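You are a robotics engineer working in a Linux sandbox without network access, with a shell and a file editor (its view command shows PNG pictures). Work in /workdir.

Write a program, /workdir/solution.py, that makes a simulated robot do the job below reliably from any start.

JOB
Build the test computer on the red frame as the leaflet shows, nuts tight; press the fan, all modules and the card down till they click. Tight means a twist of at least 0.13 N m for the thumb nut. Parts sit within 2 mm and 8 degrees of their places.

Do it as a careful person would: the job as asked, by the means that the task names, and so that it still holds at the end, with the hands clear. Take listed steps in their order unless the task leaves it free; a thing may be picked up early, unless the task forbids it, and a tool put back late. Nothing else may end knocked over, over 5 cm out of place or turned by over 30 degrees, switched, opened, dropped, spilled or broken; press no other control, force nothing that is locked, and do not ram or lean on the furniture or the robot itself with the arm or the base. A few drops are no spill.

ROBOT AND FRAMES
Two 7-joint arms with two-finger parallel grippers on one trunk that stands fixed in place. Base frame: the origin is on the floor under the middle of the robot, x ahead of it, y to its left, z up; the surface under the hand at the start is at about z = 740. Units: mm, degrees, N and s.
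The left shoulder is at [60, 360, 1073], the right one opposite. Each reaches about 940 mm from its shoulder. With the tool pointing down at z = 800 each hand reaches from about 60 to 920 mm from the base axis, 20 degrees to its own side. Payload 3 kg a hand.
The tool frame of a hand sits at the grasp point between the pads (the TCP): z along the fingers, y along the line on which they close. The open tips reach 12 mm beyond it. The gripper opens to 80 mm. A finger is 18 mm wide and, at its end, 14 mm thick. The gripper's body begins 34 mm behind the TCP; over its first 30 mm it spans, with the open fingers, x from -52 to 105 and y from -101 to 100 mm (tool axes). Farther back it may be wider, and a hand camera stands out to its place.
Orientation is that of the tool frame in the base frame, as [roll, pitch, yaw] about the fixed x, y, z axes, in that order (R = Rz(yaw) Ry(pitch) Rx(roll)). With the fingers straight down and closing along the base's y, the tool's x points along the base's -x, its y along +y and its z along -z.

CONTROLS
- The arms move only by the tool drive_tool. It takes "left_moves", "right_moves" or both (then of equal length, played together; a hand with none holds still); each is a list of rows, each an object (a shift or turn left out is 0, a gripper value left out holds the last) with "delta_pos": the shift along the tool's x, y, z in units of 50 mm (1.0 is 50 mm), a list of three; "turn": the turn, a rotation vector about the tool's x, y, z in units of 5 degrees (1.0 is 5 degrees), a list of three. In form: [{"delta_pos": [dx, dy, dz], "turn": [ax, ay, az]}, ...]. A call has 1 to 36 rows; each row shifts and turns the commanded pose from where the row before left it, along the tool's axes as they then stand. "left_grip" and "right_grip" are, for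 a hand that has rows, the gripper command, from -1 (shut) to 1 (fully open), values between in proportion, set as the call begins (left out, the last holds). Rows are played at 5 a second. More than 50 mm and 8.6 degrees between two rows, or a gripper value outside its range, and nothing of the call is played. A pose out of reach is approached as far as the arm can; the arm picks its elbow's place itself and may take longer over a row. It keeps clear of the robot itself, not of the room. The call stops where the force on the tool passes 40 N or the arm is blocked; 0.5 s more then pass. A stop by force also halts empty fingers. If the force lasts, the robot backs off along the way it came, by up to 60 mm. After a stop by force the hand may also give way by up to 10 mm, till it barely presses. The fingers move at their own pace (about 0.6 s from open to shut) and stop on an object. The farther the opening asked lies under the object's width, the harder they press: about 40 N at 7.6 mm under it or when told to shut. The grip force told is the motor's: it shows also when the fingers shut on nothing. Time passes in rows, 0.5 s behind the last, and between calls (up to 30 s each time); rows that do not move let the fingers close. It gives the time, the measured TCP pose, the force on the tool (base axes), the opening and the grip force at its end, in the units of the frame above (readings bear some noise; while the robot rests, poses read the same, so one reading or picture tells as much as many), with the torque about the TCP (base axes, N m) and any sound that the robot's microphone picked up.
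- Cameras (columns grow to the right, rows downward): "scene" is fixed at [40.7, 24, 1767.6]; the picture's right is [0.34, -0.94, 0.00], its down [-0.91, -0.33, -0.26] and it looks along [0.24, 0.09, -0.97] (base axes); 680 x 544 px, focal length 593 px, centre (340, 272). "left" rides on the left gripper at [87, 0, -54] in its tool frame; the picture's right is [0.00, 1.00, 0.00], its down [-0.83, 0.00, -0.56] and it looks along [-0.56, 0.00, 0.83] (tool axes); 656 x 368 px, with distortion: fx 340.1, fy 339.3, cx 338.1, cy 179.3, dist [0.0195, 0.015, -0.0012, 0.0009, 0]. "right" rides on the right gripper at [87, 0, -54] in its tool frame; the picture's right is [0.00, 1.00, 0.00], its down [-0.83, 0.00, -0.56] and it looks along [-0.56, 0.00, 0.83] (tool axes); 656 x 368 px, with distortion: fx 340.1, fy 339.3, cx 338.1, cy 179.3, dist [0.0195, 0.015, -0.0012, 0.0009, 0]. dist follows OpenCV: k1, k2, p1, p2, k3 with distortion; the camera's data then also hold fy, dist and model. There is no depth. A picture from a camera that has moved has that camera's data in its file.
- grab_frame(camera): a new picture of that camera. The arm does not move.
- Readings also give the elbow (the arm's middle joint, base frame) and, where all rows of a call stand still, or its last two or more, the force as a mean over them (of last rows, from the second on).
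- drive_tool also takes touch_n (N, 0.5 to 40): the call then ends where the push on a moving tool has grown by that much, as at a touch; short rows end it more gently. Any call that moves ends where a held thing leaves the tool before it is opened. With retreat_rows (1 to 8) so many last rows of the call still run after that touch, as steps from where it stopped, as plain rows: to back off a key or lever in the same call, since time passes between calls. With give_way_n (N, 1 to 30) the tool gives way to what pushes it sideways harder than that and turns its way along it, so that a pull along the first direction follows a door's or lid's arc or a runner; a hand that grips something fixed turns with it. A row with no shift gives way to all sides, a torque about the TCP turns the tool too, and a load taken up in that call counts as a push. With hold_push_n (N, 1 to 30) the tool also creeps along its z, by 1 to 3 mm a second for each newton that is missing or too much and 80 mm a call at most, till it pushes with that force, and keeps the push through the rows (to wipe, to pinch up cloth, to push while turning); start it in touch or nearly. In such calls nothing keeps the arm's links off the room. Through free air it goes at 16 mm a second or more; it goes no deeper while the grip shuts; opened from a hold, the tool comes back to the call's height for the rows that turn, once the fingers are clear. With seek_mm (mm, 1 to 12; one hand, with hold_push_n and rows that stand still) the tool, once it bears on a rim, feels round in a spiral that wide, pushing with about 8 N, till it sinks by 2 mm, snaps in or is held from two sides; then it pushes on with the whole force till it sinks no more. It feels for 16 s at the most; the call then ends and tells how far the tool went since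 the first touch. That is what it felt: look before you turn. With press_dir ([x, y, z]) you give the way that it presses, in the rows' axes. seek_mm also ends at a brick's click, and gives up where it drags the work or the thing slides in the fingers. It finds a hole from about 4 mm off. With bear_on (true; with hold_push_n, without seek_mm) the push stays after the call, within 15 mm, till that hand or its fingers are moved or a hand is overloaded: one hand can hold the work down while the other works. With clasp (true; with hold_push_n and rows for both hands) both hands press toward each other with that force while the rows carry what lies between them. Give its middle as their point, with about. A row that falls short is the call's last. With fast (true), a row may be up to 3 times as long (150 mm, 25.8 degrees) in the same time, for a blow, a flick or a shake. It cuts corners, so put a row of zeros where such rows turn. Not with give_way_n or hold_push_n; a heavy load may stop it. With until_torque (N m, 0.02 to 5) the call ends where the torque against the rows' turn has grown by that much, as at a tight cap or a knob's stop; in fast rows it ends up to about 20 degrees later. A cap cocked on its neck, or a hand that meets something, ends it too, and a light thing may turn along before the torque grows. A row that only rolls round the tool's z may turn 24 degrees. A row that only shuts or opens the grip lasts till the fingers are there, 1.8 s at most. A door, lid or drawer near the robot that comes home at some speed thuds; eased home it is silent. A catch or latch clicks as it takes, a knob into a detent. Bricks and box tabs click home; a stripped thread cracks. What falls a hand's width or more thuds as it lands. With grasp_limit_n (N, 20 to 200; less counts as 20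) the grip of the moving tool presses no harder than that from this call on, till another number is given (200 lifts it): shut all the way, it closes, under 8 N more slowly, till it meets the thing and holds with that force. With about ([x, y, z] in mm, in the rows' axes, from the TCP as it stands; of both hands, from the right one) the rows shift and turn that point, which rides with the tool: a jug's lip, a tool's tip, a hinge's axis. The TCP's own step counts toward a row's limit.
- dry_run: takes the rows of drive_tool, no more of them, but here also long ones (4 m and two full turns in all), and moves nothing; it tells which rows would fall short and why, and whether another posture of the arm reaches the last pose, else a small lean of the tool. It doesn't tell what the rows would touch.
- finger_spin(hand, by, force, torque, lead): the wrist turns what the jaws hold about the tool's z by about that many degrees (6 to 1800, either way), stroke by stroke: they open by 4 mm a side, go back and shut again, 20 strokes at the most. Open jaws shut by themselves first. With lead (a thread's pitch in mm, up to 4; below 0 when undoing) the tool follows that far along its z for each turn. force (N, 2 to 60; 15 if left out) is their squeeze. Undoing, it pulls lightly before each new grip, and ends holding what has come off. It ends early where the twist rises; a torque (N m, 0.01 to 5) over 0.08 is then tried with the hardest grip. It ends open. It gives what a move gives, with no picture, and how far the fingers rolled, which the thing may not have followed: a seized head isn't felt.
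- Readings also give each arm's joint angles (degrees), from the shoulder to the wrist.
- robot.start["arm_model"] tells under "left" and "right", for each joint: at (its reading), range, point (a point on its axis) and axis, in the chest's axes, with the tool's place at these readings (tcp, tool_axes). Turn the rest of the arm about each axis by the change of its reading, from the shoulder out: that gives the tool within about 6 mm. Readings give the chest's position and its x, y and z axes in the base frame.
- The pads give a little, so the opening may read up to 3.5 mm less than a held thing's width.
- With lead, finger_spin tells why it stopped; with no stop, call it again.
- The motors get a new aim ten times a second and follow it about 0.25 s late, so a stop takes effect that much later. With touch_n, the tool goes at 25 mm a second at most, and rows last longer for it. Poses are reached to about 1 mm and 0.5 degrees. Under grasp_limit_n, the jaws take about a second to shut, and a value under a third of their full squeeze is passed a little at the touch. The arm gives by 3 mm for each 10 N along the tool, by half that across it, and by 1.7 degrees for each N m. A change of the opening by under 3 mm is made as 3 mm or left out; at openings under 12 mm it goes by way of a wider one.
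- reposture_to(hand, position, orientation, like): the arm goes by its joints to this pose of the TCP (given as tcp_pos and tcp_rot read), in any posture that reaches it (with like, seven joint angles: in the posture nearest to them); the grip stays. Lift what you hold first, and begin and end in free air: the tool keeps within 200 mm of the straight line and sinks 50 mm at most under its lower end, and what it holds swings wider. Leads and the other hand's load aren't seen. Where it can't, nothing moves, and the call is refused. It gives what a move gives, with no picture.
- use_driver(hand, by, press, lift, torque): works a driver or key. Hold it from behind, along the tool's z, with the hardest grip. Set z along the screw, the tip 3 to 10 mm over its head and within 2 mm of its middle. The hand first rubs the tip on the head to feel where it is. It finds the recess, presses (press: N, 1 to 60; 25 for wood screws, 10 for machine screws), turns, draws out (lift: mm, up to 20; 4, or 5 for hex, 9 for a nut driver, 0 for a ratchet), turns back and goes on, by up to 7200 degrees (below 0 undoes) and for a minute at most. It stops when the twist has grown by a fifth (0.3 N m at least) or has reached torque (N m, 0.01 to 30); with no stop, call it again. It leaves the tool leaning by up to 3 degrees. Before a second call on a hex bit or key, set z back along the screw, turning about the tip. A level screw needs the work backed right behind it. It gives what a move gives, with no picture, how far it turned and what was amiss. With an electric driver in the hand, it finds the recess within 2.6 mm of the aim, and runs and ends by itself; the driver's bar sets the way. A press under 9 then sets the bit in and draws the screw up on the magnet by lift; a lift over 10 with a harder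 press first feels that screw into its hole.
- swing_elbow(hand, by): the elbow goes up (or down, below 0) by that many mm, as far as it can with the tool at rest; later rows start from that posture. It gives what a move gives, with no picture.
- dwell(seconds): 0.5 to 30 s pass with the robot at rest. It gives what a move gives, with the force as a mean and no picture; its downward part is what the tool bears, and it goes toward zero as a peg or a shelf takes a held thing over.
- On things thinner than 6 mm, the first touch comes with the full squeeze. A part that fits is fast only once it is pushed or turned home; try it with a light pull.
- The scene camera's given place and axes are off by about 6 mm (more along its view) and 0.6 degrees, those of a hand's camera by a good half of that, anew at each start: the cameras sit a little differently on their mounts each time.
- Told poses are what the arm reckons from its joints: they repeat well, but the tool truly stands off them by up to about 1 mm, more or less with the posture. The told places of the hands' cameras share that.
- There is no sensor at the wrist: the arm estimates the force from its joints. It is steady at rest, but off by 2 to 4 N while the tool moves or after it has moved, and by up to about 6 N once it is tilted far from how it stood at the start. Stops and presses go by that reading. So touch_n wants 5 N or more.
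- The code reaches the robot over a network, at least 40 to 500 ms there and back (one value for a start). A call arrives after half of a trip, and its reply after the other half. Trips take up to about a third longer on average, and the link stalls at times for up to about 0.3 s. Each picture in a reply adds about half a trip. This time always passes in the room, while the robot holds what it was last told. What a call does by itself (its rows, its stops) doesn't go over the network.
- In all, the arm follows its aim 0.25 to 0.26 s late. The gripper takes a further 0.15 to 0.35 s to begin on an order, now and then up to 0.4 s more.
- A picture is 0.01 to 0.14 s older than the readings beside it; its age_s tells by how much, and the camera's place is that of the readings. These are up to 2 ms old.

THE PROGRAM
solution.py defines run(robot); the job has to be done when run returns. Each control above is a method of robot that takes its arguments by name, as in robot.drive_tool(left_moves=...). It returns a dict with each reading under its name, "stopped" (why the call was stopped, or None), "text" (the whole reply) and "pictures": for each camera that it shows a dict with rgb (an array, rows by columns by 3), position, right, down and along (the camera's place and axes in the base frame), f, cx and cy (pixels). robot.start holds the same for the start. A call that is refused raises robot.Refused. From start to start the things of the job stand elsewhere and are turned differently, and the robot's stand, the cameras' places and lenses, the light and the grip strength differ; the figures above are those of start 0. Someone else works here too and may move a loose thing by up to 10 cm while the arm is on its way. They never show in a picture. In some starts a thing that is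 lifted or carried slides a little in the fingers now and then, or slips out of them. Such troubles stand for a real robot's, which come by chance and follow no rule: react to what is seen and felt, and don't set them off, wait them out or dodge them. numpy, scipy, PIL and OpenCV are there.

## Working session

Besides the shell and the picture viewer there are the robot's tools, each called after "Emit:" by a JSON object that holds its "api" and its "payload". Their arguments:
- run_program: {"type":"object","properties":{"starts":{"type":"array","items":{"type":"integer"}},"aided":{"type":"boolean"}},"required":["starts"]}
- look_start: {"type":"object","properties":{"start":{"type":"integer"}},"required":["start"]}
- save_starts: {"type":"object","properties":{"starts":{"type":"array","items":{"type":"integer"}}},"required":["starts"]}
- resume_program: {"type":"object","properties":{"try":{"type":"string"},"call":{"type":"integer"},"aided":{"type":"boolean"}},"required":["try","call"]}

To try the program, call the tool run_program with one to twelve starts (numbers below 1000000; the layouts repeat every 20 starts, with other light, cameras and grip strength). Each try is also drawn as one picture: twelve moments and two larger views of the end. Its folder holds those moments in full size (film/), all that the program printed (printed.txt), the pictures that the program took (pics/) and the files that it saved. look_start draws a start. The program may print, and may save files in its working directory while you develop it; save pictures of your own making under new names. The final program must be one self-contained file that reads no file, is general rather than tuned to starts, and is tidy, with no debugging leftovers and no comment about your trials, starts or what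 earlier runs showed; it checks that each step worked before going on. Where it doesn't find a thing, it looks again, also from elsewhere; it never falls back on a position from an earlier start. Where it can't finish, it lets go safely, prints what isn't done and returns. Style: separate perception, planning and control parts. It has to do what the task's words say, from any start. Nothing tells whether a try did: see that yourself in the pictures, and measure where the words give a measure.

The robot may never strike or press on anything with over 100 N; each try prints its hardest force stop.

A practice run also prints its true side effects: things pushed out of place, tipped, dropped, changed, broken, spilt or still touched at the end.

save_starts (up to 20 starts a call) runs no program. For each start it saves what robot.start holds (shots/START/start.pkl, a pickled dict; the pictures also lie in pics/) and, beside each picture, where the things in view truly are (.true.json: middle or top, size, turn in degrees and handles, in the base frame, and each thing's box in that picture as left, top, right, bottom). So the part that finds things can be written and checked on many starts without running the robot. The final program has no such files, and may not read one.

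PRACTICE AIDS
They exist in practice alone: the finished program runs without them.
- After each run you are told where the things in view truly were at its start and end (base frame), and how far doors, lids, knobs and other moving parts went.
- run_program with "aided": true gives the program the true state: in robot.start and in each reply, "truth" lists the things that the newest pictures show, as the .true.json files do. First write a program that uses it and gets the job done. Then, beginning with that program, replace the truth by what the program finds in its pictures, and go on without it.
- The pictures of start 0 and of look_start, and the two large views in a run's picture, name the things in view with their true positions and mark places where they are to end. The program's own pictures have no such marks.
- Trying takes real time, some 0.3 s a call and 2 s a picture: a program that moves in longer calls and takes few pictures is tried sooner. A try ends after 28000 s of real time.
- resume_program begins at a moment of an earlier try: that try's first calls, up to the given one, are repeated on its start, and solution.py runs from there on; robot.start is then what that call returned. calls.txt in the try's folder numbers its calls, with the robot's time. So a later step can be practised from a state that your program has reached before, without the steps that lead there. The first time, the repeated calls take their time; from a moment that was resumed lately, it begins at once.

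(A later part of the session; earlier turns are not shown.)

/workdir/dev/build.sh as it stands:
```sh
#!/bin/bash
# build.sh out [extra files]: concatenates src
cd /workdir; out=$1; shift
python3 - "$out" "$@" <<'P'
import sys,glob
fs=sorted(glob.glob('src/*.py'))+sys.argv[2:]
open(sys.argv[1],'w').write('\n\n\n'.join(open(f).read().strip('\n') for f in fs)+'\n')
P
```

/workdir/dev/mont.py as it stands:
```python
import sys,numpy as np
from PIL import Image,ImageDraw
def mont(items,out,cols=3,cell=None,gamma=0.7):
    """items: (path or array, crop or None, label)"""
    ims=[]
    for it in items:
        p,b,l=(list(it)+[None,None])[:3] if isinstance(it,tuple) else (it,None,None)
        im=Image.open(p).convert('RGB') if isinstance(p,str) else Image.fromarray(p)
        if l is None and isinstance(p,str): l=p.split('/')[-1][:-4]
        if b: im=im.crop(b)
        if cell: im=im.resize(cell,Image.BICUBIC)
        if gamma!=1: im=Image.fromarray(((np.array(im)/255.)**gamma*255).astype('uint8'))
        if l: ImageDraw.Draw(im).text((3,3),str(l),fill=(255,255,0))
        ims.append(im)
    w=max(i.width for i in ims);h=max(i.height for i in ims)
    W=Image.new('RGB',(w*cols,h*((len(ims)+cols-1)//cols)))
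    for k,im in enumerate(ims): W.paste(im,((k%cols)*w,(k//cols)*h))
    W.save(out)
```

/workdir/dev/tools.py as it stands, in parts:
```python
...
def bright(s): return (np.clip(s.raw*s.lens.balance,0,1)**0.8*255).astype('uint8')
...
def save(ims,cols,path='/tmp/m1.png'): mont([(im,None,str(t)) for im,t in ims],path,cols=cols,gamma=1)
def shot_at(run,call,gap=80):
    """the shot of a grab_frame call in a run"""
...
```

```bash
cd /workdir; cat dev/dm.py; cat dev/tools.py; cat dev/seg.sh; cat dev/t_plan.py | head -40; for s in 410 418 415; do ls runs/055_start$s/film | tr '\n' ' '; echo; done
```

```text
import sys,glob,re;sys.path.insert(0,'/workdir/dev')
from mont import mont
from PIL import Image
import numpy as np
d=sys.argv[3] if len(sys.argv)>3 else sorted(glob.glob('/workdir/runs/*'))[-1]
if not d.startswith('/'): d=sorted(glob.glob('/workdir/runs/'+d+'*'))[-1]
fs=[f for f in sorted(glob.glob(d+'/d[0-9]*.jpg')) if re.search(sys.argv[1],f.split('/')[-1])]
cols=int(sys.argv[2]) if len(sys.argv)>2 else 4
w=1900//cols;it=[]
for f in fs[:cols*cols+cols]:
    im=Image.open(f);s=min(w/im.width,w*0.66/im.height);it.append((np.array(im.resize((int(im.width*s),int(im.height*s)),Image.BICUBIC)),None,f.split('/')[-1][:-4]))
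mont(it,'/tmp/m1.png',cols=cols,gamma=1)
import sys,os,subprocess,glob,pickle,json,time
sys.path.insert(0,'/workdir/dev')
subprocess.run(['/workdir/dev/build.sh','/tmp/sol.py']);sys.path.insert(0,'/tmp')
from sol import *
import sol
from geo import load_pic
from mont import mont
np.set_printoptions(precision=2,suppress=True,linewidth=170)
def draw(shot,bodies,others=(),zoom=3,pad=15,reach=2,box_=None):
    T=[Trace(shot,b,list(others)+list(bodies)+shot.riders) for b in bodies]
    px=np.concatenate([shot.project(apply(t.body.pose,t.local)) for t in T]) if T else np.zeros((0,2))
    if box_ is None:
        if len(px): lo=np.maximum(px.min(0)-pad,0).astype(int);hi=np.minimum(px.max(0)+pad,shot.size).astype(int)
        else: lo,hi=np.zeros(2,int),shot.size
    else: lo,hi=np.array(box_[:2]),np.array(box_[2:])
    if isinstance(zoom,tuple): zoom=min(zoom[0]/(hi-lo)[0],zoom[1]/(hi-lo)[1])
    im=(np.clip(shot.raw*shot.lens.balance,0,1)**0.75*255).astype('uint8')[lo[1]:hi[1],lo[0]:hi[0]]
    im=cv2.resize(im,None,fx=zoom,fy=zoom,interpolation=cv2.INTER_CUBIC)
    for t in T:
        if not len(t.local): continue
        t.search(reach);e=t.errors()[0];p=(shot.project(apply(t.body.pose,t.local))-lo+0.5)*zoom-0.5
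        for q,ee,w,wo in zip(p,e,t.weight,t.worth):
            good=abs(ee)<1 and w>0.3*wo
            cv2.circle(im,(int(round(q[0])),int(round(q[1]))),1,(0,255,0) if good else (255,0,255),-1 if wo>0.5 else 1)
    return im
def ba_shots(pk,keys=None):
    C=pickle.load(open(pk,'rb'));out={};L=Lens()
    for k,c in C.items():
        out[k]=Shot(dict(rgb=c.rgb,position=c.p,down=c.R[1],along=c.R[2],f=c.K[0,0],fy=c.K[1,1],cx=c.K[0,2],cy=c.K[1,2],dist=c.dist),L)
        out[k].riders=[Body(Shape(box((-200,200),(23.5,60),(90,91),'hole',False)),out[k].pose)]
    return out
def refine(body,shots,others=(),rounds=3,reach=3,names=None,sig=1.0):
    """fits every face of every solid; prints the results"""
    S=body.shape;n=len(S.low);lo0,hi0=S.low.copy(),S.high.copy()
    for it in range(rounds):
        T=[Trace(s,body,list(others)+s.riders) for s in shots];[t.search(reach if it<rounds-1 else 2) for t in T]
        A=[];E=[];W=[]
        for t in T:
            if not len(t.local): continue
            e,g,P=t.errors();g=g@body.pose[:3,:3];i=t.source[:,0].astype(int);f=t.source[:,1:4]
            J=np.zeros((len(e),n,2,3));r=np.arange(len(e));J[r,i,0]=g*(1-f);J[r,i,1]=g*f
            A.append(J.reshape(len(e),-1));E.append(e);W.append(t.weight)
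        A,E,W=np.concatenate(A),np.concatenate(E),np.concatenate(W)
        cur=np.stack([S.low-lo0,S.high-hi0],1).ravel();x=np.zeros(n*6)
        for sc in (3,2,1,0.8):
            w=W/(1+((E-A@x)/sc)**2)**2/0.64;H=(A.T*w)@A+np.eye(n*6)/sig**2
            x=np.linalg.solve(H,(A.T*w)@E-cur/sig**2)
        x=x.reshape(n,2,3);S.low=S.low+x[:,0];S.high=S.high+x[:,1]
    sd=np.sqrt(np.diag(np.linalg.inv(H))).reshape(n,2,3)
    for i in range(n):
        if S.traced[i]:
            print(' ',i,MATERIAL_NAMES[S.material[i]],'  '.join('(%s)'%','.join('%.1f%s'%(v[i,a],'?' if sd[i,k,a]>0.25 else '') for k,v in enumerate((S.low,S.high))) for a in range(3)))
    res=S.low,S.high;S.low,S.high=lo0,hi0
    return res
MOUNT=frame_from([-0.8262,0,-0.5635],[-0.5635,0,0.8262],[86.5,0,-53.7])
def shot_of(f,lens,gap=80):
    s=Shot(load_pic(f),lens);s.tool=s.told@inverse(MOUNT);s.riders=[Body(fingers(gap),s.tool)];s.name=f.split('/')[-1][:-4];return s
def balance(lens,shots,frame):
    pts=apply(frame.pose,[(u,v,-10) for u in np.arange(-150,200,10.) for v in (-125,-115,-105)])
    cs=[]
    for s in shots:
        px=s.project(pts);px=px[s.inside(px,5)&(px[:,1]<260)]
        if len(px): cs.append(s.colours(px[None])[0])
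    lens.balance=lens.balance*0.45/np.median(np.concatenate(cs),0)
def mount_of(start,side):
    s=pickle.load(open(f'/workdir/shots/{start}/start.pkl','rb'))
    T=shift(*s[side+'_tcp_pos']);T[:3,:3]=Rotation.from_euler('xyz',s[side+'_tcp_rot'],degrees=True).as_matrix()
    return inverse(T)@Shot(s['pictures'][side],Lens()).told
def run_shots(run,side,start,gap=80,first=1):
    L=Lens();M=mount_of(start,side);S=[shot_of(f,L) for f in sorted(glob.glob(f'/workdir/runs/{run}/pics/*_{side}.png'))[first:]]
    for s in S: s.tool=s.told@inverse(M);s.riders=[Body(fingers(gap),s.tool)]
    return L,S
def last(n=1): return sorted(glob.glob('/workdir/runs/*'))[-n]
def survey(k):
    """shots, frame, truth of the survey on layout k"""
    P,out,TR=pickle.load(open(glob.glob(f'/workdir/runs/01[45]_start{k}/survey.pkl')[0],'rb'));L={}
    for side,(o,b,_) in out.items(): L[side]=Lens();L[side].offset,L[side].balance=o,b
    S=[]
    for side,p,m in P:
        s=Shot(p,L[side]);s.tool=s.told@inverse(m);s.riders=[Body(fingers(80),s.tool)];s.side=side;S.append(s)
    T={}
    for t in TR: T[t['name'],tuple(np.round(np.array(t['centre'][:2])/3))]=t
    return S,Body(FRAME,out['left'][2]),list(T.values())
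def bright(s): return (np.clip(s.raw*s.lens.balance,0,1)**0.8*255).astype('uint8')
LAYOUTS=[0,1,2,3,4,5,6,7,8,9,10,11,12,13,14,16]

import gzip
OBJ={k:v for k,v in vars(sol).items() if isinstance(v,(Kind,Shape))};OBJ['LEAFLET']=leaflet_room([152]*12)
def load(path):
    if not path.startswith('/'): path=sorted(glob.glob('/workdir/runs/'+path+'*'))[0]
    u=pickle.Unpickler.__new__(type('U',(pickle.Unpickler,),{'persistent_load':lambda s,k:OBJ[k]}));u.__init__(gzip.open(path));memo={}
    def fix(o):
        if id(o) in memo: return memo[id(o)][0]
        if isinstance(o,dict) and '_cls' in o:
            n=object.__new__(getattr(sol,o['_cls']));memo[id(o)]=n,o;n.__dict__.update({k:fix(v) for k,v in o.items() if k!='_cls'})
            if isinstance(n,Scene): n.__dict__.setdefault('stray',None);n.__dict__.setdefault('missed',[])
            if isinstance(n,Shot): n.raw=n.raw.astype(np.float32)/255
            return n
        return type(o)(map(fix,o)) if isinstance(o,(list,tuple)) else o
    return fix(u.load())
def save(ims,cols,path='/tmp/m1.png'): mont([(im,None,str(t)) for im,t in ims],path,cols=cols,gamma=1)
def shot_at(run,call,gap=80):
    """the shot of a grab_frame call in a run"""
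    d=glob.glob('/workdir/runs/'+run+'*')[0]
    grabs=[int(l.split()[0]) for l in open(d+'/calls.txt') if l.strip().endswith('grab_frame')]
    pics=sorted((f for f in glob.glob(d+'/pics/*.png') if not os.path.basename(f).startswith('000')),key=lambda f:int(os.path.basename(f).split('_')[0]))
    assert len(grabs)==len(pics),(len(grabs),len(pics))
    call-=sum(1 for l in open(d+'/log.txt') if 'REFUSED' in l and int(l.split()[0])<call)
    f=pics[grabs.index(call)];side=f[:-4].split('_')[-1]
    A=load(sorted(glob.glob(d+'/state*.pk'))[0])[3][side=='left']
    s=Shot(load_pic(f),A[0]);s.tool=s.told@inverse(A[1]);s.riders=[Body(fingers(round(gap)),s.tool)];return s
seg () 
{ 
    awk -v a=$2 -v b=$3 '$1>=a && $1<=b' $(ls -d runs/*_start$1 | tail -1)/log.txt | sed -E 's/^ *([0-9]+) +[0-9]+ +/\1 /; s/; the commanded pose is now.*//' | cut -c1-${4:-170}
}
from tools import *
class A:
    def __init__(s,side,st):
        chest=frame_from(*st["chest axes"][1:],st["chest position"]);s.side=side;s.kinematics=Kinematics(st["arm_model"][side],chest);s.parked=False;s.barred=[];s.held=None;s.pose=placed(DOWN,(400,0,1000));s.gap=80
def scene_of(k):
    f=f'/tmp/scene{k}.pkl';names={v.name:v for v in KIT}
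    if not os.path.exists(f):
        S,F,T=survey(k);F.pose[2,3]=758;sc=Scene();sc.lay_out(F);V=TopView(S,sc)
        for kind,n in KIT.items(): sc.loose+=find_parts(kind,n,S,V,sc)[:n]
        pickle.dump((F.pose,[(p.kind.name,p.pose) for p in sc.loose]),open(f,'wb'))
    F,P=pickle.load(open(f,'rb'));sc=Scene();sc.lay_out(Body(FRAME,F));sc.loose=[Part(names[n],p) for n,p in P];return sc
def job(k):
    sc=scene_of(k);st=pickle.load(open(f'/workdir/shots/{k}/start.pkl','rb'));arms=[A(s,st) for s in ('left','right')];pl=Planner(Navigator(sc,arms));out=[];t0=time.time()
    for step in STEPS:
        ps=[p for p in sc.loose if p.kind is step.kind];s='-'
        if ps:
            p=ps[0];s=''
            for _ in range(4):
                t1=time.time();P=pl.plan(p,step)
                if P.cost==np.inf: s+='FAIL';break
                s+='%s%d'%(P.arm.side[0].upper(),P.cost)+('^%d'%lean_of(p.pose@P.grip.pose) if lean_of(p.pose@P.grip.pose)>10 else '')+('(%ds)'%(time.time()-t1) if time.time()-t1>5 else '')
                if P.meeting is not None: s+='H x%d'%P.second.grip.pinch.pose[0,3]
                if P.rest is None: break
                t=Part(p.kind,P.rest);s+='>t%d>'%t.tilt;p.pose=settled(t,sc)
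            sc.loose.remove(p)
        sc.built.append(Part(step.kind,sc.seat(step)));out.append(step.kind.name.split()[-1][:3]+':'+s if step.kind not in (SPACERS,NUTS) else s)
    return f'{k} {time.time()-t0:.0f}s '+' '.join(out)
if __name__=='__main__':
    from multiprocessing import Pool
    cv2.setNumThreads(1)
    for r in Pool(2).imap(job,[int(a) for a in sys.argv[1:]] or LAYOUTS): print(r,flush=True)
00_0s.png 01_68s.png 02_108s.png 03_155s.png 04_239s.png 05_329s.png 06_510s.png 07_744s.png 08_1001s.png 09_1171s.png 10_1396s.png 11_1613s.png 
00_0s.png 01_66s.png 02_108s.png 03_161s.png 04_226s.png 05_324s.png 06_477s.png 07_671s.png 08_955s.png 09_1117s.png 10_1336s.png 11_1497s.png 
00_0s.png 01_68s.png 02_119s.png 03_180s.png 04_286s.png 05_404s.png 06_642s.png 07_895s.png 08_1124s.png 09_1327s.png 10_1631s.png 11_1829s.png 
```

```bash
cd /workdir; cat src/26_kinds.py src/27_hand.py; cat src/70_handling.py
```

```text
X, Y, Z = np.eye(3)
SHUT = 0.4  # the opening of fingers with nothing between them is less than this


class Pinch:
    """A way to hold a part: a point between the pads, depth mm ahead of the TCP, and the line across them.

    lean is the most that the fingers may lean from the part's z while it is put in (below 0: not for that).
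    leeway is how far along each of the part's axes the pads may lie off the point where they must.
    low: the fingertips go down till they touch what the part lies on.  square: they must stand square to the part.
    """

    def __init__(self, point, across, width, depth, lean=30.0, cost=0.0, leeway=(0, 0, 0), low=False, square=False):
        self.pose = frame_from(across, Y if across[2] else -Z, point)
        self.width, self.depth, self.lean, self.cost, self.leeway = width, depth, lean, cost, leeway
        self.low, self.square = low, square

    def feels_right(self, gap):
        """Whether the fingers' opening suits the pinch, as the pads give a little."""
        return -3.6 < gap - self.width < 1.5 and (gap > SHUT or self.width < 2)


def all_round(width, depth, leeway, asides=(0,)):
    return [Pinch(aside * turn("z", yaw)[:3, 0], turn("z", yaw)[:3, 1], width, depth, 10 if aside else 25,
                  0.6 * (yaw % 30 > 0) + 1.5 * abs(aside), (0, 0, leeway))
            for yaw in range(0, 180, 15) for aside in asides]


def tipped(axis, period, *angles):
    return [(turn(axis, angle), period) for angle in angles]


def yaws(step):
    return [turn("z", yaw) for yaw in range(0, 360, step)]


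def cell_spin(angle):
    return shift(z=10) @ turn("y", angle) @ shift(z=-10)


class Kind:
    """A sort of part: how it shows in a picture, how it can stand or lie, and how it can be held.

    cue and spot: what marks it out from above, and the radius of that mark.
    stances: the turns in which it can rest, each with the yaw after which it looks the same again.
    alike: the turns after which it fits its place as before.  stands: its poses in the mat's holders.
    thin: it stands upright only in a slot.
    """

    def __init__(self, name, shape, cue, spot, stances, pinches, alike=(np.eye(4),), stands=(), thin=False):
        self.name, self.shape, self.cue, self.spot = name, shape, cue, spot
        self.stances, self.pinches, self.alike, self.stands, self.thin = stances, pinches, alike, stands, thin
        self.round = stances[0][1] == 0
        self.along = np.eye(3)[np.diff(shape.bounds, axis=0)[0, :2].argmax()]  # the longer of its level axes
        self.cloud = shape.surface(max(shape.radius / 12, 2.0))

    def orientations(self):
        step = float(np.clip(np.degrees(6 / self.shape.radius), 9, 30))
        return [turn("z", yaw) @ stance for stance, period in self.stances
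                for yaw in np.linspace(0, period, max(int(period / step), 1), endpoint=False)]


SPACERS = Kind("spacer", SPACER, "bright", 6, tipped("y", 0, 0) + tipped("y", 180, 90),
               all_round(12, 8.5, 5, (0, 3, -3)) + [Pinch((0, 0, 0), Z, 12, 8.5, -1, 1, (5, 5, 0))], yaws(30))
NUTS = Kind("thumb nut", NUT, "gold", 10, tipped("y", 0, 0, 180) + tipped("y", 360, 45, 90), all_round(20, 10, 2),
            yaws(30))
BOARDS = Kind("board", BOARD, "blue", 80, tipped("y", 360, 0), [Pinch((-10, 9, 3.5), X, 42.5, 10, 16)])
PROCESSORS = Kind("processor", PROCESSOR, "green", 22, tipped("y", 90, 0),
                  [Pinch((0, 0, 0.9), Y, 38, 10, low=True), Pinch((0, 0, 3.2), Y, 31.4, 10.9, 10, 7),
                   Pinch((0, 0, 0.9), X, 38, 10, -1, low=True),
                   *[Pinch(off * along + 0.9 * Z, across, 38, 10, -1, 3, low=True)
                     for along, across in ((X, Y), (Y, X)) for off in (14, -14)]],
                  stands=[shift(-282, -135, -3) @ turn("z", 5)])
CELLS = Kind("clock cell", CELL, "bright", 8, tipped("x", 180, 0) + tipped("x", 0, 90),
             [*[Pinch((x, 0, 16.5), Y, 3.2, 8, 46, abs(x) / 4) for x in (0, 4, -4)], Pinch((0, 0, 19), Y, 3.2, 8, 4, 3),
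              Pinch((0, 0, 3), X, 20, 9.5, -1, low=True, square=True)],
             [cell_spin(angle) for angle in range(-45, 46, 15)],
             [shift(353, -10, -10) @ turn("z", 90)], thin=True)
SINKS = Kind("heat sink", SINK, "ribbed", 25, tipped("y", 180, 0), [Pinch((0, 0, 21), Y, 50, 8)], yaws(180))
FANS = Kind("fan", FAN, "hub", 8, tipped("y", 90, 0), [Pinch((0, 0, 7.5), across, 50, 7.5, 16) for across in (X, Y)],
            yaws(90))
MEMORIES = Kind("memory module", MEMORY, "green", 25, tipped("x", 180, 0) + tipped("x", 360, 90),
                [*[Pinch((x, 0, 28), Y, 5.6, 10, 8, abs(x) / 12) for x in (0, 24, -24, 42, -42)],
                 *[Pinch((x, 0, 15.7), Z, 31.5, 8.4, -1, low=True) for x in (-48, 48, -24, 24)]],
                stands=[shift(x, 35, -10) @ turn("z", 90) for x in (208, 254)], thin=True)
DRIVES = Kind("drive", DRIVE, "dark", 40, tipped("y", 180, 0, 90),
              [Pinch((0, 0, 60), X, 7, 4), *[Pinch((0, y, 60), X, 7, 4, 8, 3) for y in (35, -35)],
               *[Pinch((0, y, 35), Z, 70, 9, -1, low=True) for y in (-35, 35, -15, 15)]],
              stands=[shift(310, 40, -10)], thin=True)
POWERS = Kind("power module", POWER, "gold", 20, tipped("x", 180, 0) + tipped("x", 360, 90),
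              [Pinch((0, 0, 28), Y, 10.8, 8, 16), Pinch((0, 0, 13), X, 52, 8, -1)],
              stands=[shift(266, -153, -10)], thin=True)
CARDS = Kind("card", CARD, "red", 32, tipped("x", 360, 0, 90, -90),
             [*[Pinch((x, 0, 45), Y, 1.6, 6, 8, cost) for x, cost in ((0, 0), (5, 1.5), (10, 4), (14, 4.5))],
              *[Pinch((-32, y, 45.3), X, 20, 9, -1, 4) for y in (-4.7, 4.7)],
              *[Pinch((-32, y, 40), Z, 16, 9, -1) for y in (-4.7, 4.7)]],
             stands=[shift(253, -87, -10) @ turn("z", yaw) for yaw in (0, 180)], thin=True)

HANDLE = Pinch((130, 0, 14), X, 14.8, 4)  # the frame can be held by the drive's slot

# What is in the kit, large parts first.
KIT = {BOARDS: 1, DRIVES: 1, MEMORIES: 2, CARDS: 1, POWERS: 1, SINKS: 1, FANS: 1, PROCESSORS: 1, CELLS: 1,
       NUTS: 4, SPACERS: 4}


class Part(Body):
    def __init__(self, kind, pose):
        super().__init__(kind.shape, pose)
        self.kind = kind
        self.score, self.shots = 1.0, []  # how sure it is that the part is there, and the near shots of it

    @property
    def cloud(self):
        return apply(self.pose, self.kind.cloud)

    @property
    def tilt(self):
        return angle_between(self.pose[:3, 2], UP)

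    @property
    def upturned(self):
        """The pose; a spacer, which is the same either way up, gets its z upward."""
        return self.pose @ turn("x", 180 * (self.kind is SPACERS and self.pose[2, 2] < 0))

    @property
    def face(self):
        """The normal of the part's broadest side."""
        return self.pose[:3, np.diff(self.shape.bounds, axis=0).argmin()]

    @property
    def slope(self):
        """How far the part is from lying on its broadest side."""
        return abs(wrapped(angle_between(self.face, UP), 180))


class Step:
    """One part of the leaflet: its seat on the frame (base None) or on another part, and how it is made fast.

    mouth is the height over the seat at which the part meets its studs, pins or slot.
    """

    def __init__(self, kind, base, seat, mouth, fastening=None):
        self.kind, self.base, self.seat, self.mouth, self.fastening = kind, base, seat, mouth, fastening


STEPS = [
    *[Step(SPACERS, None, shift(x, y, 6), 20) for x, y in HOLES],
    Step(BOARDS, None, shift(z=13.6), 8),
    *[Step(NUTS, BOARDS, shift(x, y, 10), 7.8, "screw") for x, y in HOLES],
    Step(PROCESSORS, BOARDS, shift(-10, -6, 2.4), 3.3),
    Step(CELLS, BOARDS, shift(-24, -44), 7.4),
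    Step(SINKS, BOARDS, shift(-10, -6, 7.4), 9.1),
    Step(FANS, SINKS, shift(z=24), 7, "click"),
    *[Step(MEMORIES, BOARDS, shift(0, y, 1.2), 6.1, "click") for y in (44, 64)],
    Step(DRIVES, None, shift(130), 16),
    Step(CARDS, BOARDS, shift(-15, -72, 0.7), 7.0, "click"),
    Step(POWERS, BOARDS, shift(52, -42, 1.8), 8.2, "click")]
# The hand, in the tool's axes.
WIDEST = 80.0
TIPS = 12.0  # how far the fingertips reach beyond the TCP


def on_finger(side, gap, pieces):
    return [solid for x, across, *rest in pieces
            for solid in box(x, sorted(side * (gap / 2 + y) for y in across), *rest)]


@functools.lru_cache(64)
def fingers(gap):
    slices = [(9, 14, (3, TIPS)), (9.5, 14.5, (-4, 3)), (10, 18, (-10, -4)), (10.5, 22, (-18, -10)), (10.5, 26, (-34, -18))]
    return Shape(*[on_finger(side, gap, [(x, (0, y), z, "black", False) for x, y, z in slices]) for side in (-1, 1)])


@functools.lru_cache(64)
def finger_cloud(gap):
    return fingers(gap).surface(3.5)


# The gripper's body, the camera on its bracket, and the wrist.
PALM = Shape(*[box(x, y, z, "white", False) for x, y, z in [
    (17, 101, (-44, -34)), (30, 101, (-100, -44)), ((-52, -30), 20, (-78, -38)), ((30, 80), 14, (-100, -60)),
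    ((86, 104), 16, (-85, -44)), ((74, 114), 16, (-85, -58)), (50, 50, (-260, -100)), ((-72, 0), (-78, 0), (-165, -115))]])
PALM_CLOUD = PALM.surface(7.0)

# The sides of the open fingertips that the hand's camera sees.
FINGER_FACES = [Shape(on_finger(side, WIDEST, [
    ((8.98, 9), (1.5, 9.2), (-4, 9.3), "black", True), ((8.98, 9), (9.2, 14.3), (-4, 9.3), "white", True),
    ((8.98, 9), (-2, 1.5), (-7, 9.3), "black", False), ((8.98, 9), (1.5, 9.2), (-7, -4), "black", False),
    ((8.98, 9), (9.2, 14.3), (-7, -4), "white", False)])) for side in (-1, 1)]
# ----------------------------------------------------------------------------
# Control, third part: taking a part, setting it down and handing it over
# ----------------------------------------------------------------------------

class Handler:
    def __init__(self, pilot, planner):
        self.pilot, self.planner, self.scene = pilot, planner, planner.scene

    def take(self, part, plan):
        """Picks a part up, unless a near look shows that the plan no longer suits it; tells whether it did."""
        arm, grip, expected = plan.arm, plan.grip, part.pose
        cost = self.planner.taking(arm, part, grip)[0]
        try:
            self.pilot.go(arm, backed(part.pose @ grip.pose, HOVER), plan.opening)
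            self.confirm(part, arm.look(), True)
            if (np.linalg.norm(difference(part.pose, expected)) > 10
                    or self.planner.taking(arm, part, grip)[0] > cost + 2):
                return False
            self.approach(arm, part, backed(part.pose @ grip.pose, 14))
            self.confirm(part, arm.look(), False)
            self.close_on(arm, part, grip)
            if part in self.scene.caught:
                self.draw_out(arm, plan.opening)
        except Trouble as trouble:
            self.planner.failed.append((arm, expected @ grip.pose))
            if isinstance(trouble, Lost):
                self.scene.loose.remove(part)
                self.scene.missed.append(trouble.part)
            raise
        self.scene.loose.remove(part)
        arm.move(raised(arm.pose, 22), stride=5, touch_n=25)
        return True

    def other(self, arm):
        return next(other for other in self.planner.arms if other is not arm)

    def draw_out(self, arm, opening):
        """Frees the held part from the board's edge by a long, steady pull, while the other hand holds the frame."""
        other, start, board = self.other(arm), arm.pose, self.scene.landmark.pose
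        ways = np.r_[board[:3, :2].T, -board[:3, :2].T]
        way, free = ways[np.argmax(ways @ (apply(start, arm.held.middle) - board[:3, 3]))], False
        hold = min((backed(self.scene.frame.pose @ HANDLE.pose @ flip, HANDLE.depth) for flip in yaws(180)),
                   key=lambda tool: self.planner.strain(other, tool))
        with contextlib.suppress(Trouble):
            self.pilot.travel(other, raised(hold, HOVER), 2 * HANDLE.width)
            other.move(hold, touch_n=10)
            other.set_gap(0)
            free = HANDLE.feels_right(other.gap) and arm.haul(way, (18, 26), 28)
        if free:
            arm.home = settled(Part(arm.held.kind, arm.pose @ arm.held.pose), self.scene)
            self.scene.dragged.discard(arm.held.kind)
        else:
            if arm.held:
                arm.move(start, stride=3)
            arm.let_go(opening)
            arm.move(raised(arm.pose, HOVER))
        other.set_gap(2 * HANDLE.width)
        self.pilot.park(other)
        if not free:
            raise Trouble("a part stays caught in the board")

    def confirm(self, part, shot, anew):
        before = Part(part.kind, part.pose)
        if not relocate(part, shot, self.scene, anew):
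            raise Lost("is not where it was seen", before)
        part.score = max(part.score, SURE + 0.01)

    @staticmethod
    def approach(arm, part, tool):
        """Comes nearer to a part, feeling for anything in the way."""
        try:
            arm.move(tool, touch_n=10)
        except Trouble as trouble:
            if arm.short:
                raise
            arm.move(backed(arm.pose, 25))
            raise Lost("could not be come near", part) from trouble

    def close_on(self, arm, part, grip):
        """Comes the last bit, feeling for anything in the way, and shuts the fingers on a part."""
        goal, opening = part.pose @ grip.pose, arm.gap
        if np.linalg.norm(difference(backed(goal, 14), arm.pose)) > 1.5:
            self.approach(arm, part, backed(goal, 12))
        if arm.glide(goal, stride=3, touch_n=8):
            arm.settle(goal, 0.5)
            if grip.pinch.low and grip.lift:
                arm.glide(raised(goal, -grip.lift), stride=1, touch_n=6)
        elif np.linalg.norm(difference(goal, arm.pose)[:3]) < 2.5:
            arm.glide(backed(arm.pose, 0.7))
        else:
            arm.move(backed(arm.pose, 25))
            raise Lost("has something in its way", part)
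        part.shots = []
        arm.set_gap(0)
        if arm.gap > grip.pinch.width + 1.5:  # the fingertips may have caught the holder
            arm.set_gap(opening)
            arm.glide(raised(arm.pose, 2))
            arm.set_gap(0)
        if not grip.pinch.feels_right(arm.gap):
            arm.set_gap(opening)
            arm.move(backed(arm.pose, 25))
            raise Lost("was missed by the fingers", part)
        arm.held, arm.pinch = Part(part.kind, pinched(inverse(arm.pose) @ part.pose, grip.pinch)), grip.pinch
        arm.home, arm.idle = part.pose, arm.reading("force")
        arm.firm, arm.examined, arm.clicked = True, False, False

    @staticmethod
    def watch(arm):
        """A shot that shows the held part, whose pose in the hand is corrected by it."""
        shot, before = arm.look(), arm.held.cloud
        view = shot.seen_from(shot.tool)
        seen = refit_held(arm.held, view)
        if arm.gap < SHUT and not (seen and arm.pinch.feels_right(0)):
            arm.lose()
        arm.firm &= seen or arm.pinch.feels_right(arm.gap)
        if edge_on(arm.held) and arm.held.kind is not CELLS:
            arm.firm &= np.abs(arm.held.cloud - before).max() < 2 and (arm.examined or ends_show(arm.held, view))
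        shot.riders.append(Body(arm.held.shape, shot.tool @ arm.held.pose))
        return shot

    def examine(self, arm):
        """The other hand's camera looks at a part that is held edge on; tells whether that has cleared up a doubt."""
        if not edge_on(arm.held):
            return False
        other, before, firm = self.other(arm), arm.held.cloud, arm.firm
        self.pilot.go(arm, placed(DOWN, (430, -50 * arm.inward, CARRYING_HEIGHT + 100)))
        self.pilot.travel(other, aimed(other, apply(arm.pose, arm.held.middle), 260, -34, 90 * other.inward))
        shot = other.look()
        shot.riders += hand_bodies(arm.pose, arm.gap)
        view = shot.seen_from(arm.pose)
        seek_held(arm.held, view, 0)
        seen = seen_in(view, arm.held, []) > SEEN - 0.05
        self.watch(arm)
        arm.firm, arm.examined = seen, np.abs(arm.held.cloud - before).max() < 2
        return seen and not (firm and arm.examined)

    def set_down(self, arm, rest):
        """Lets the held part go where it touches the mat in this pose."""
        self.pilot.go(arm, raised(rest @ arm.grip.pose, 25))
        self.watch(arm)
        if arm.glide(raised(rest @ arm.grip.pose, 8), stride=4, touch_n=8):
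            arm.touch_down(10, 6)
        arm.relieve()
        part = Part(arm.held.kind, arm.pose @ arm.held.pose)
        arm.let_go(arm.grip.openings[1])
        part.pose = settled(part, self.scene)
        self.scene.loose.append(part)
        arm.move(raised(arm.pose, 25), stride=10)

    def put_back(self, arm):
        """Sets the held part down where it came from, or else wherever it can be as it is held."""
        rest = self.planner.way_back(arm)
        if rest is None:
            raise Trouble(f"there is no place to set the {arm.held.kind.name} down")
        self.planner.failed.append((arm, arm.home @ arm.grip.pose))
        self.set_down(arm, rest)

    def hand_over(self, giver, meeting, second):
        """The other hand takes the held part in the air."""
        taker, grip = second.arm, second.grip
        self.pilot.go(giver, meeting @ giver.grip.pose)
        self.watch(giver)
        part, shots = Part(giver.held.kind, giver.pose @ giver.held.pose), []
        self.pilot.travel(taker, backed(part.pose @ grip.pose, 2 * HOVER), second.opening)
        for back, leeway in ((HOVER, 4), (14, 1.5)):
            taker.move(backed(part.pose @ grip.pose, back), touch_n=12)
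            shots.append(taker.look())
            if fit(part, shots, np.full(6, leeway), hand_bodies(giver.pose, giver.gap), (12, 5, 3, 2)) < SEEN - 0.1:
                taker.move(backed(taker.pose, 2 * HOVER - back))
                raise Trouble(f"the {part.kind.name} is not seen in the other hand")
        self.close_on(taker, part, grip)
        taker.home = self.scene.free_stand(part.kind)
        giver.let_go(giver.grip.openings[1])
        giver.move(backed(giver.pose, 20), stride=8)
        giver.move(backed(giver.pose, 2 * HOVER - 20))
        self.pilot.park(giver)
```

```bash
cd /workdir; cat > dev/t_a.py <<'E'
from tools import *
ims=[]
for run,calls in (('055_start410',(609,611,615)),('055_start418',(497,499,539)),('055_start415',(663,665,669))):
    d=glob.glob('/workdir/runs/'+run)[0]
    grabs=[int(l.split()[0]) for l in open(d+'/calls.txt') if l.strip().endswith('grab_frame')]
    for c in calls:
        g=min(grabs,key=lambda x:abs(x-c))
        s=shot_at(run,g);ims.append((bright(s),f'{run} {g}'))
save(ims,3)
E
dev/py dev/t_a.py; for s in 410 418 415; do grep -c REFUSED runs/055_start$s/log.txt; done; sed -n 600,608p runs/055_start410/calls.txt | cut -c1-200
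```

```text
0
0
0
600 1275.5 s drive_tool
601 1275.6 s grab_frame
602 1277.7 s drive_tool
603 1279.3 s drive_tool
604 1281.2 s drive_tool
605 1282.7 s drive_tool
606 1285.6 s reposture_to
607 1288.7 s reposture_to
608 1289.8 s drive_tool
```

View /tmp/m1.png

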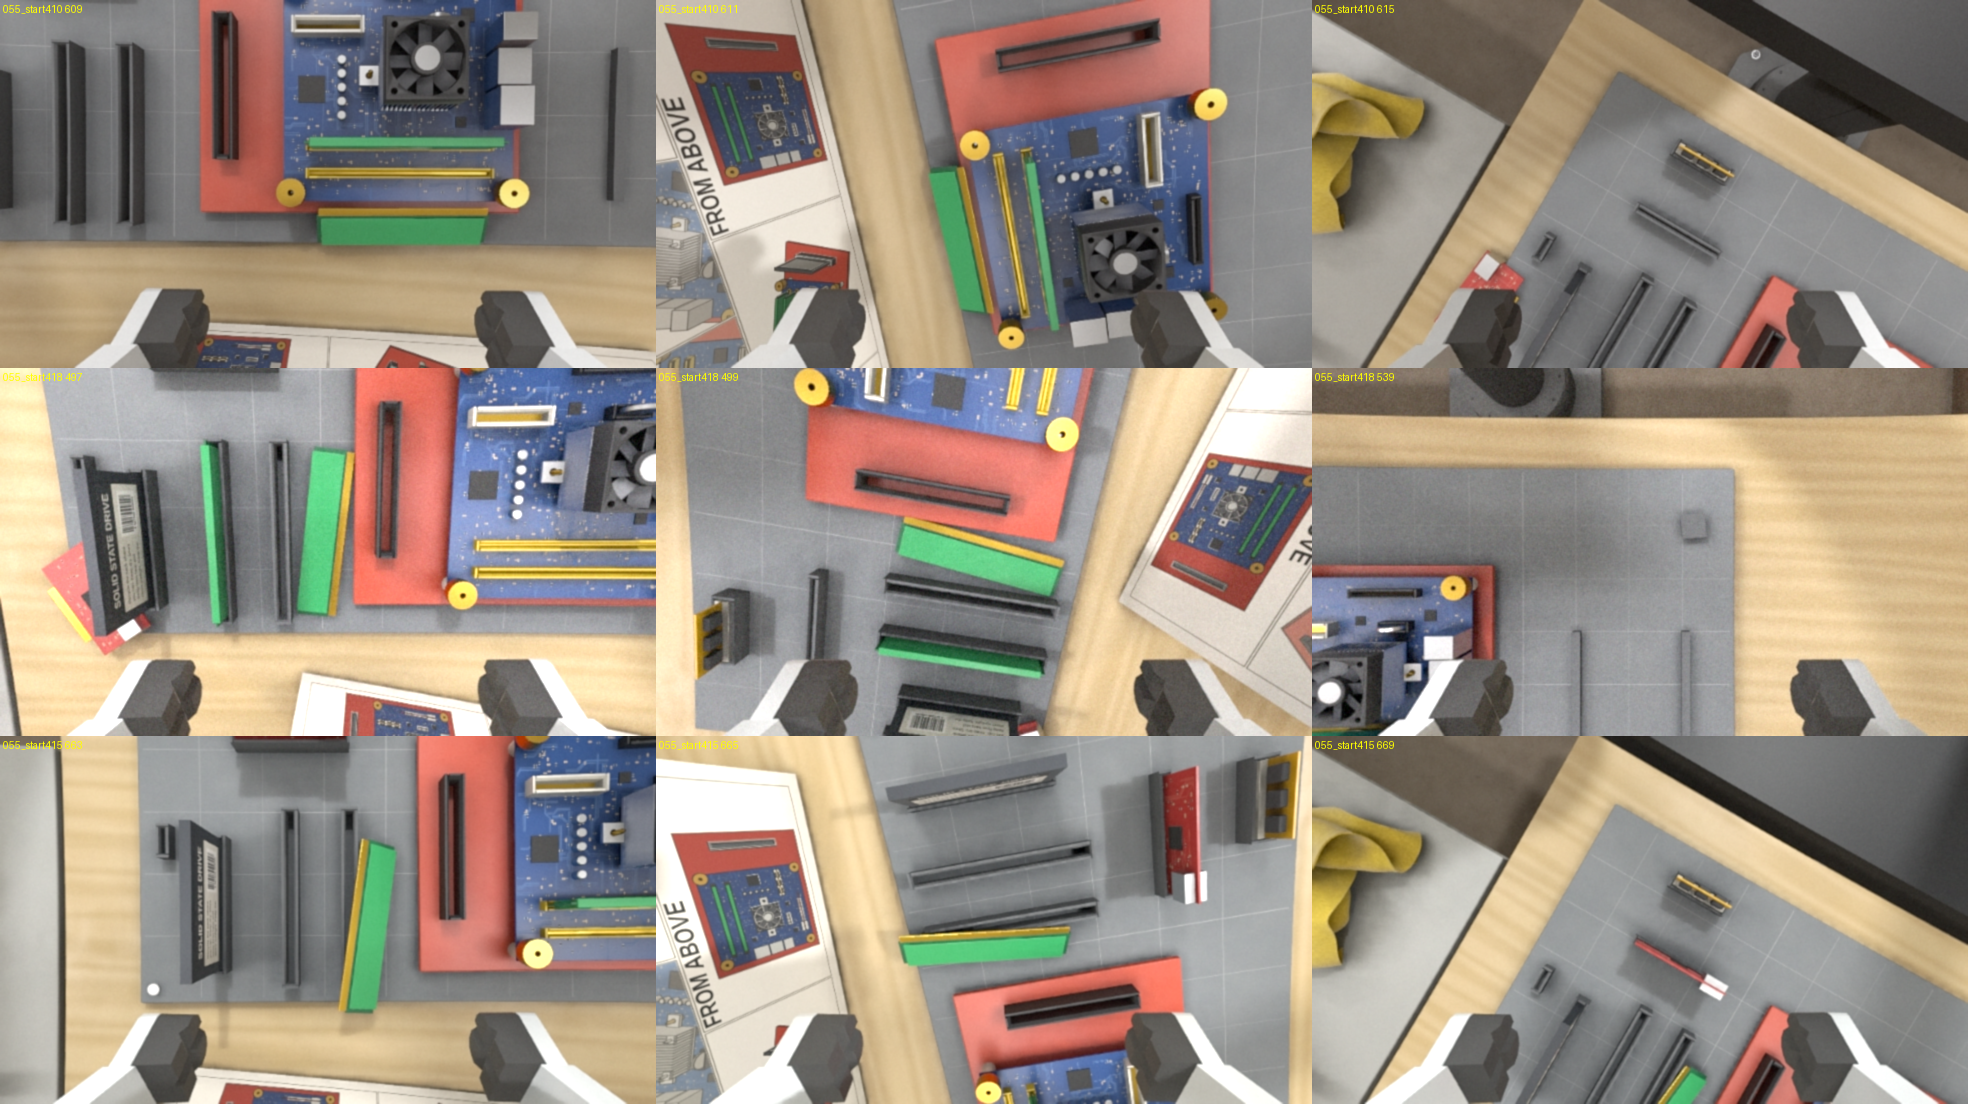

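```bash
cd /workdir; for d in runs/053_* runs/055_*; do echo "$(basename $d): $(grep -E 'TROUBLE|SEEK' $d/log.txt | grep -v 'in sight and' | sed -E 's/^ *([0-9]+) +[0-9]+ +/\1 /; s/TROUBLE //; s/the //g; s/is no longer in hand/DROP/; s/SEEK ([0-9.]+) [0-9.]+ \[ *([^]]*)\]/SEEK\1[\2]/; s/  +/ /g' | head -8 | tr '\n' ';' | cut -c1-520)"; done
```

```text
053_start300: 79 Trouble left hand was stopped on its way;81 Trouble left hand was stopped on its way;83 Trouble left hand was stopped on its way;85 Trouble left hand was stopped on its way;147 SEEK0.51[0.1 -0.2 2.9 -0.6 2.5 -0. ];633 SEEK0.72[0.1 -0.1 -1.1 -0.7 -0.2 0.1];663 SEEK0.55[0.1 -0.1 -0.6 0.1 -0.3 -0.2];
053_start301: 142 SEEK0.54[0.2 -0. 1.4 -0.2 1.8 0. ];253 Lost thumb nut DROP;637 SEEK0.79[-0.9 -0.2 -1.5 -0.8 -0.1 0.1];
053_start302: 
053_start303: 26 Lost spacer is not where it was seen;378 SEEK0.30[0.4 0. -2.2 0. 9.7 0. ];384 SEEK0.00[0. 0. 0. 0. 0. 0.];395 SEEK0.00[0. 0. 0. 0. 0. 0.];404 SEEK0.01[0. 0. 0. 0. 0. 0.];415 SEEK0.00[0. 0. 0. 0. 0. 0.];425 SEEK0.47[1.6 -0. 3.3 -0. -2. -0. ];495 SEEK0.72[-0.5 -0.1 0.6 0. -10.6 -0.1];
053_start304: 348 Lost thumb nut DROP;417 SEEK0.43[0. 0. 0. 0. 0. 0.];466 SEEK0.46[-0.4 0.1 0.8 -0. -24.5 0.1];468 SEEK0.41[-0.9 0. 1.2 0. -6.7 0. ];478 SEEK0.52[-13.6 -0.1 -7.2 -0. -27.4 0.1];497 SEEK0.72[-11.4 0. -7.4 -0. -4.7 0.1];519 Lost heat sink does not sit in its seat;666 Lost memory module DROP;
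053_start305: 347 Lost processor is not where it was seen;444 Trouble a part stays caught in board;514 Trouble a part stays caught in board;528 Trouble a part stays caught in board;581 Trouble a part stays caught in board;596 Trouble a part stays caught in board;610 Trouble a part stays caught in board;664 SEEK0.00[0. 0. 0. 0. 0. 0.];
053_start306: 303 SEEK0.44[0. 0. 0. 0. 0. 0.];436 SEEK0.45[0. 0. 0. 0. 0. 0.];
053_start307: 97 Trouble right hand was stopped on its way;140 SEEK0.44[0. 0. 0. 0. 0. 0.];142 SEEK0.43[0. 0. 0. 0. 0. 0.];357 Trouble right hand was stopped on its way;370 SEEK0.21[0. 0. 0. 0. 0. 0.];822 SEEK0.75[0.1 -0.1 -0.8 -0.7 0. 0.1];
053_start309: 663 SEEK0.77[0.1 0.1 -0.6 -0.5 -0.1 0.1];731 SEEK0.80[2.6 0.1 -3.2 -0.2 8. 0.2];
053_start311: 332 SEEK0.42[0. 0. 0. 0. 0. 0.];
053_start315: 249 Trouble right hand was stopped on its way;297 Trouble right hand was stopped on its way;367 Lost processor was missed by fingers;464 SEEK0.43[0. 0. 0. 0. 0. 0.];676 SEEK0.76[0.8 -0.1 -0.7 -0.7 0.1 0. ];
053_start317: 374 SEEK0.42[0. 0. 0. 0. 0. 0.];391 Lost processor was missed by fingers;511 Lost fan DROP;519 Lost fan is not where it was seen;690 SEEK0.75[-0.8 -0.2 -1.3 -0.5 -0.1 0.1];
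055_start402: 32 SEEK0.48[0. 0. 0. 0. 0. 0.];52 SEEK0.50[0. 0. 0. 0. 0. 0.];79 SEEK0.52[1.5 -0.1 -1.1 -0. -0. -0. ];100 SEEK0.65[1.4 -0. -0.9 -0. -0.1 0. ];128 SEEK0.50[0. 0. 0. 0. 0. 0.];130 SEEK0.50[0. 0. 0. 0. 0. 0.];373 SEEK0.59[0. 0. 0. 0. 0. 0.];375 SEEK0.54[0. 0. 0. 0. 0. 0.];
055_start404: 32 SEEK0.61[1.3 -0. -0.8 -0. 0.4 0. ];55 SEEK0.53[0. 0. 0. 0. 0. 0.];57 SEEK0.56[0. 0. 0. 0. 0. 0.];128 SEEK0.52[0. 0. 0. 0. 0. 0.];130 SEEK0.51[0. 0. 0. 0. 0. 0.];301 Lost thumb nut DROP;381 SEEK0.48[0. 0. 0. 0. 0. 0.];383 SEEK0.60[0. 0. 0. 0. 0. 0.];
055_start405: 33 SEEK0.65[1.4 0. -1. 0. 0.3 -0. ];35 SEEK0.57[0. 0. 0. 0. 0. 0.];113 SEEK0.63[1.5 -0. -1. -0. 0.3 0. ];115 SEEK0.58[0. 0. 0. 0. 0. 0.];142 SEEK0.52[0. 0. 0. 0. 0. 0.];144 SEEK0.52[0. 0. 0. 0. 0. 0.];205 SEEK0.68[-0.8 0. 0.5 -0.2 -0.1 0.1];385 SEEK0.50[0. 0. 0. 0. 0. 0.];
055_start408: 35 SEEK0.62[1.7 0. -1.1 -0. 0.6 0. ];58 SEEK0.63[1.9 0. -1.2 -0. 0.2 0. ];81 SEEK0.69[1.3 0.1 -2. 0.1 0.4 -0. ];83 SEEK0.60[0. 0. 0. 0. 0. 0.];99 Trouble left hand was stopped on its way;100 SEEK0.56[0. 0. 0. 0. 0. 0.];101 Trouble left hand was stopped on its way;102 SEEK0.58[0. 0. 0. 0. 0. 0.];
055_start410: 65 SEEK0.58[1.4 0. -0.9 0. -0. -0. ];89 Lost spacer DROP;106 Lost spacer was missed by fingers;211 SEEK0.48[0. 0. 0. 0. 0. 0.];213 SEEK0.50[0. 0. 0. 0. 0. 0.];282 SEEK0.66[1.3 0. -0.8 0. 0.7 -0. ];435 SEEK0.58[0. 0. 0. 0. 0. 0.];437 SEEK0.47[0. 0. 0. 0. 0. 0.];
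055_start412: 30 SEEK0.52[0. 0. 0. 0. 0. 0.];55 SEEK0.63[1.3 -0. -0.8 0. 0.1 -0. ];160 SEEK0.52[0. 0. 0. 0. 0. 0.];162 SEEK0.51[0. 0. 0. 0. 0. 0.];360 Trouble left hand was stopped on its way;363 Trouble left hand was stopped on its way;378 SEEK0.55[0.2 -0.1 -0.1 0. 1.4 -0. ];716 SEEK0.54[0. 0. 0. 0. 0. 0.];
055_start413: 59 SEEK0.59[1.4 0. -1. 0. 0.2 -0. ];61 SEEK0.55[0. 0. 0. 0. 0. 0.];81 SEEK0.52[1.3 0. -0.9 0. -0.3 -0. ];113 SEEK0.75[2.5 0. -1.6 0. 0.4 -0. ];144 SEEK0.55[0. 0. 0. 0. 0. 0.];146 SEEK0.54[0. 0. 0. 0. 0. 0.];157 Lost processor is not where it was seen;312 SEEK0.70[2.5 0. -1.7 0. 1. -0. ];
055_start414: 94 Lost spacer is not where it was seen;139 Lost spacer was missed by fingers;168 Lost spacer was missed by fingers;217 Lost spacer is not where it was seen;265 Lost spacer is not where it was seen;295 Lost spacer was missed by fingers;317 Lost spacer is not where it was seen;367 Lost spacer is not where it was seen;
055_start415: 151 SEEK0.54[0. 0. 0. 0. 0. 0.];153 SEEK0.54[0. 0. 0. 0. 0. 0.];251 Trouble right hand was stopped on its way;255 Lost thumb nut is not where it was seen;268 Lost thumb nut has something in its way;278 Trouble right hand was stopped on its way;390 SEEK0.68[2.2 0. 1.1 -0. 7.8 0. ];427 Lost processor was missed by fingers;
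055_start416: 96 Lost spacer could not be come near;
055_start418: 31 SEEK0.57[1.2 0. -0.7 0. 0.3 -0. ];33 SEEK0.53[0. 0. 0. 0. 0. 0.];55 SEEK0.62[0.9 0. -0.6 -0. 0. -0. ];75 SEEK0.64[1.1 0. -0.7 0. -0. -0. ];112 SEEK0.53[0. 0. 0. 0. 0. 0.];135 SEEK0.47[0. 0. 0. 0. 0. 0.];137 SEEK0.47[0. 0. 0. 0. 0. 0.];374 SEEK0.55[0. 0. 0. 0. 0. 0.];
055_start419: 35 SEEK0.64[1.3 -0. -0.8 -0. 0.2 0. ];59 SEEK0.68[1.6 -0. -1. 0. 0.2 -0. ];86 Lost spacer has something in its way;175 SEEK0.52[0. 0. 0. 0. 0. 0.];177 SEEK0.53[0. 0. 0. 0. 0. 0.];200 SEEK0.77[-0.3 0. 2.9 -0. 0.1 0. ];254 SEEK0.59[0. 0. 0. 0. 0. 0.];383 SEEK0.53[0. 0. 0. 0. 0. 0.];
```

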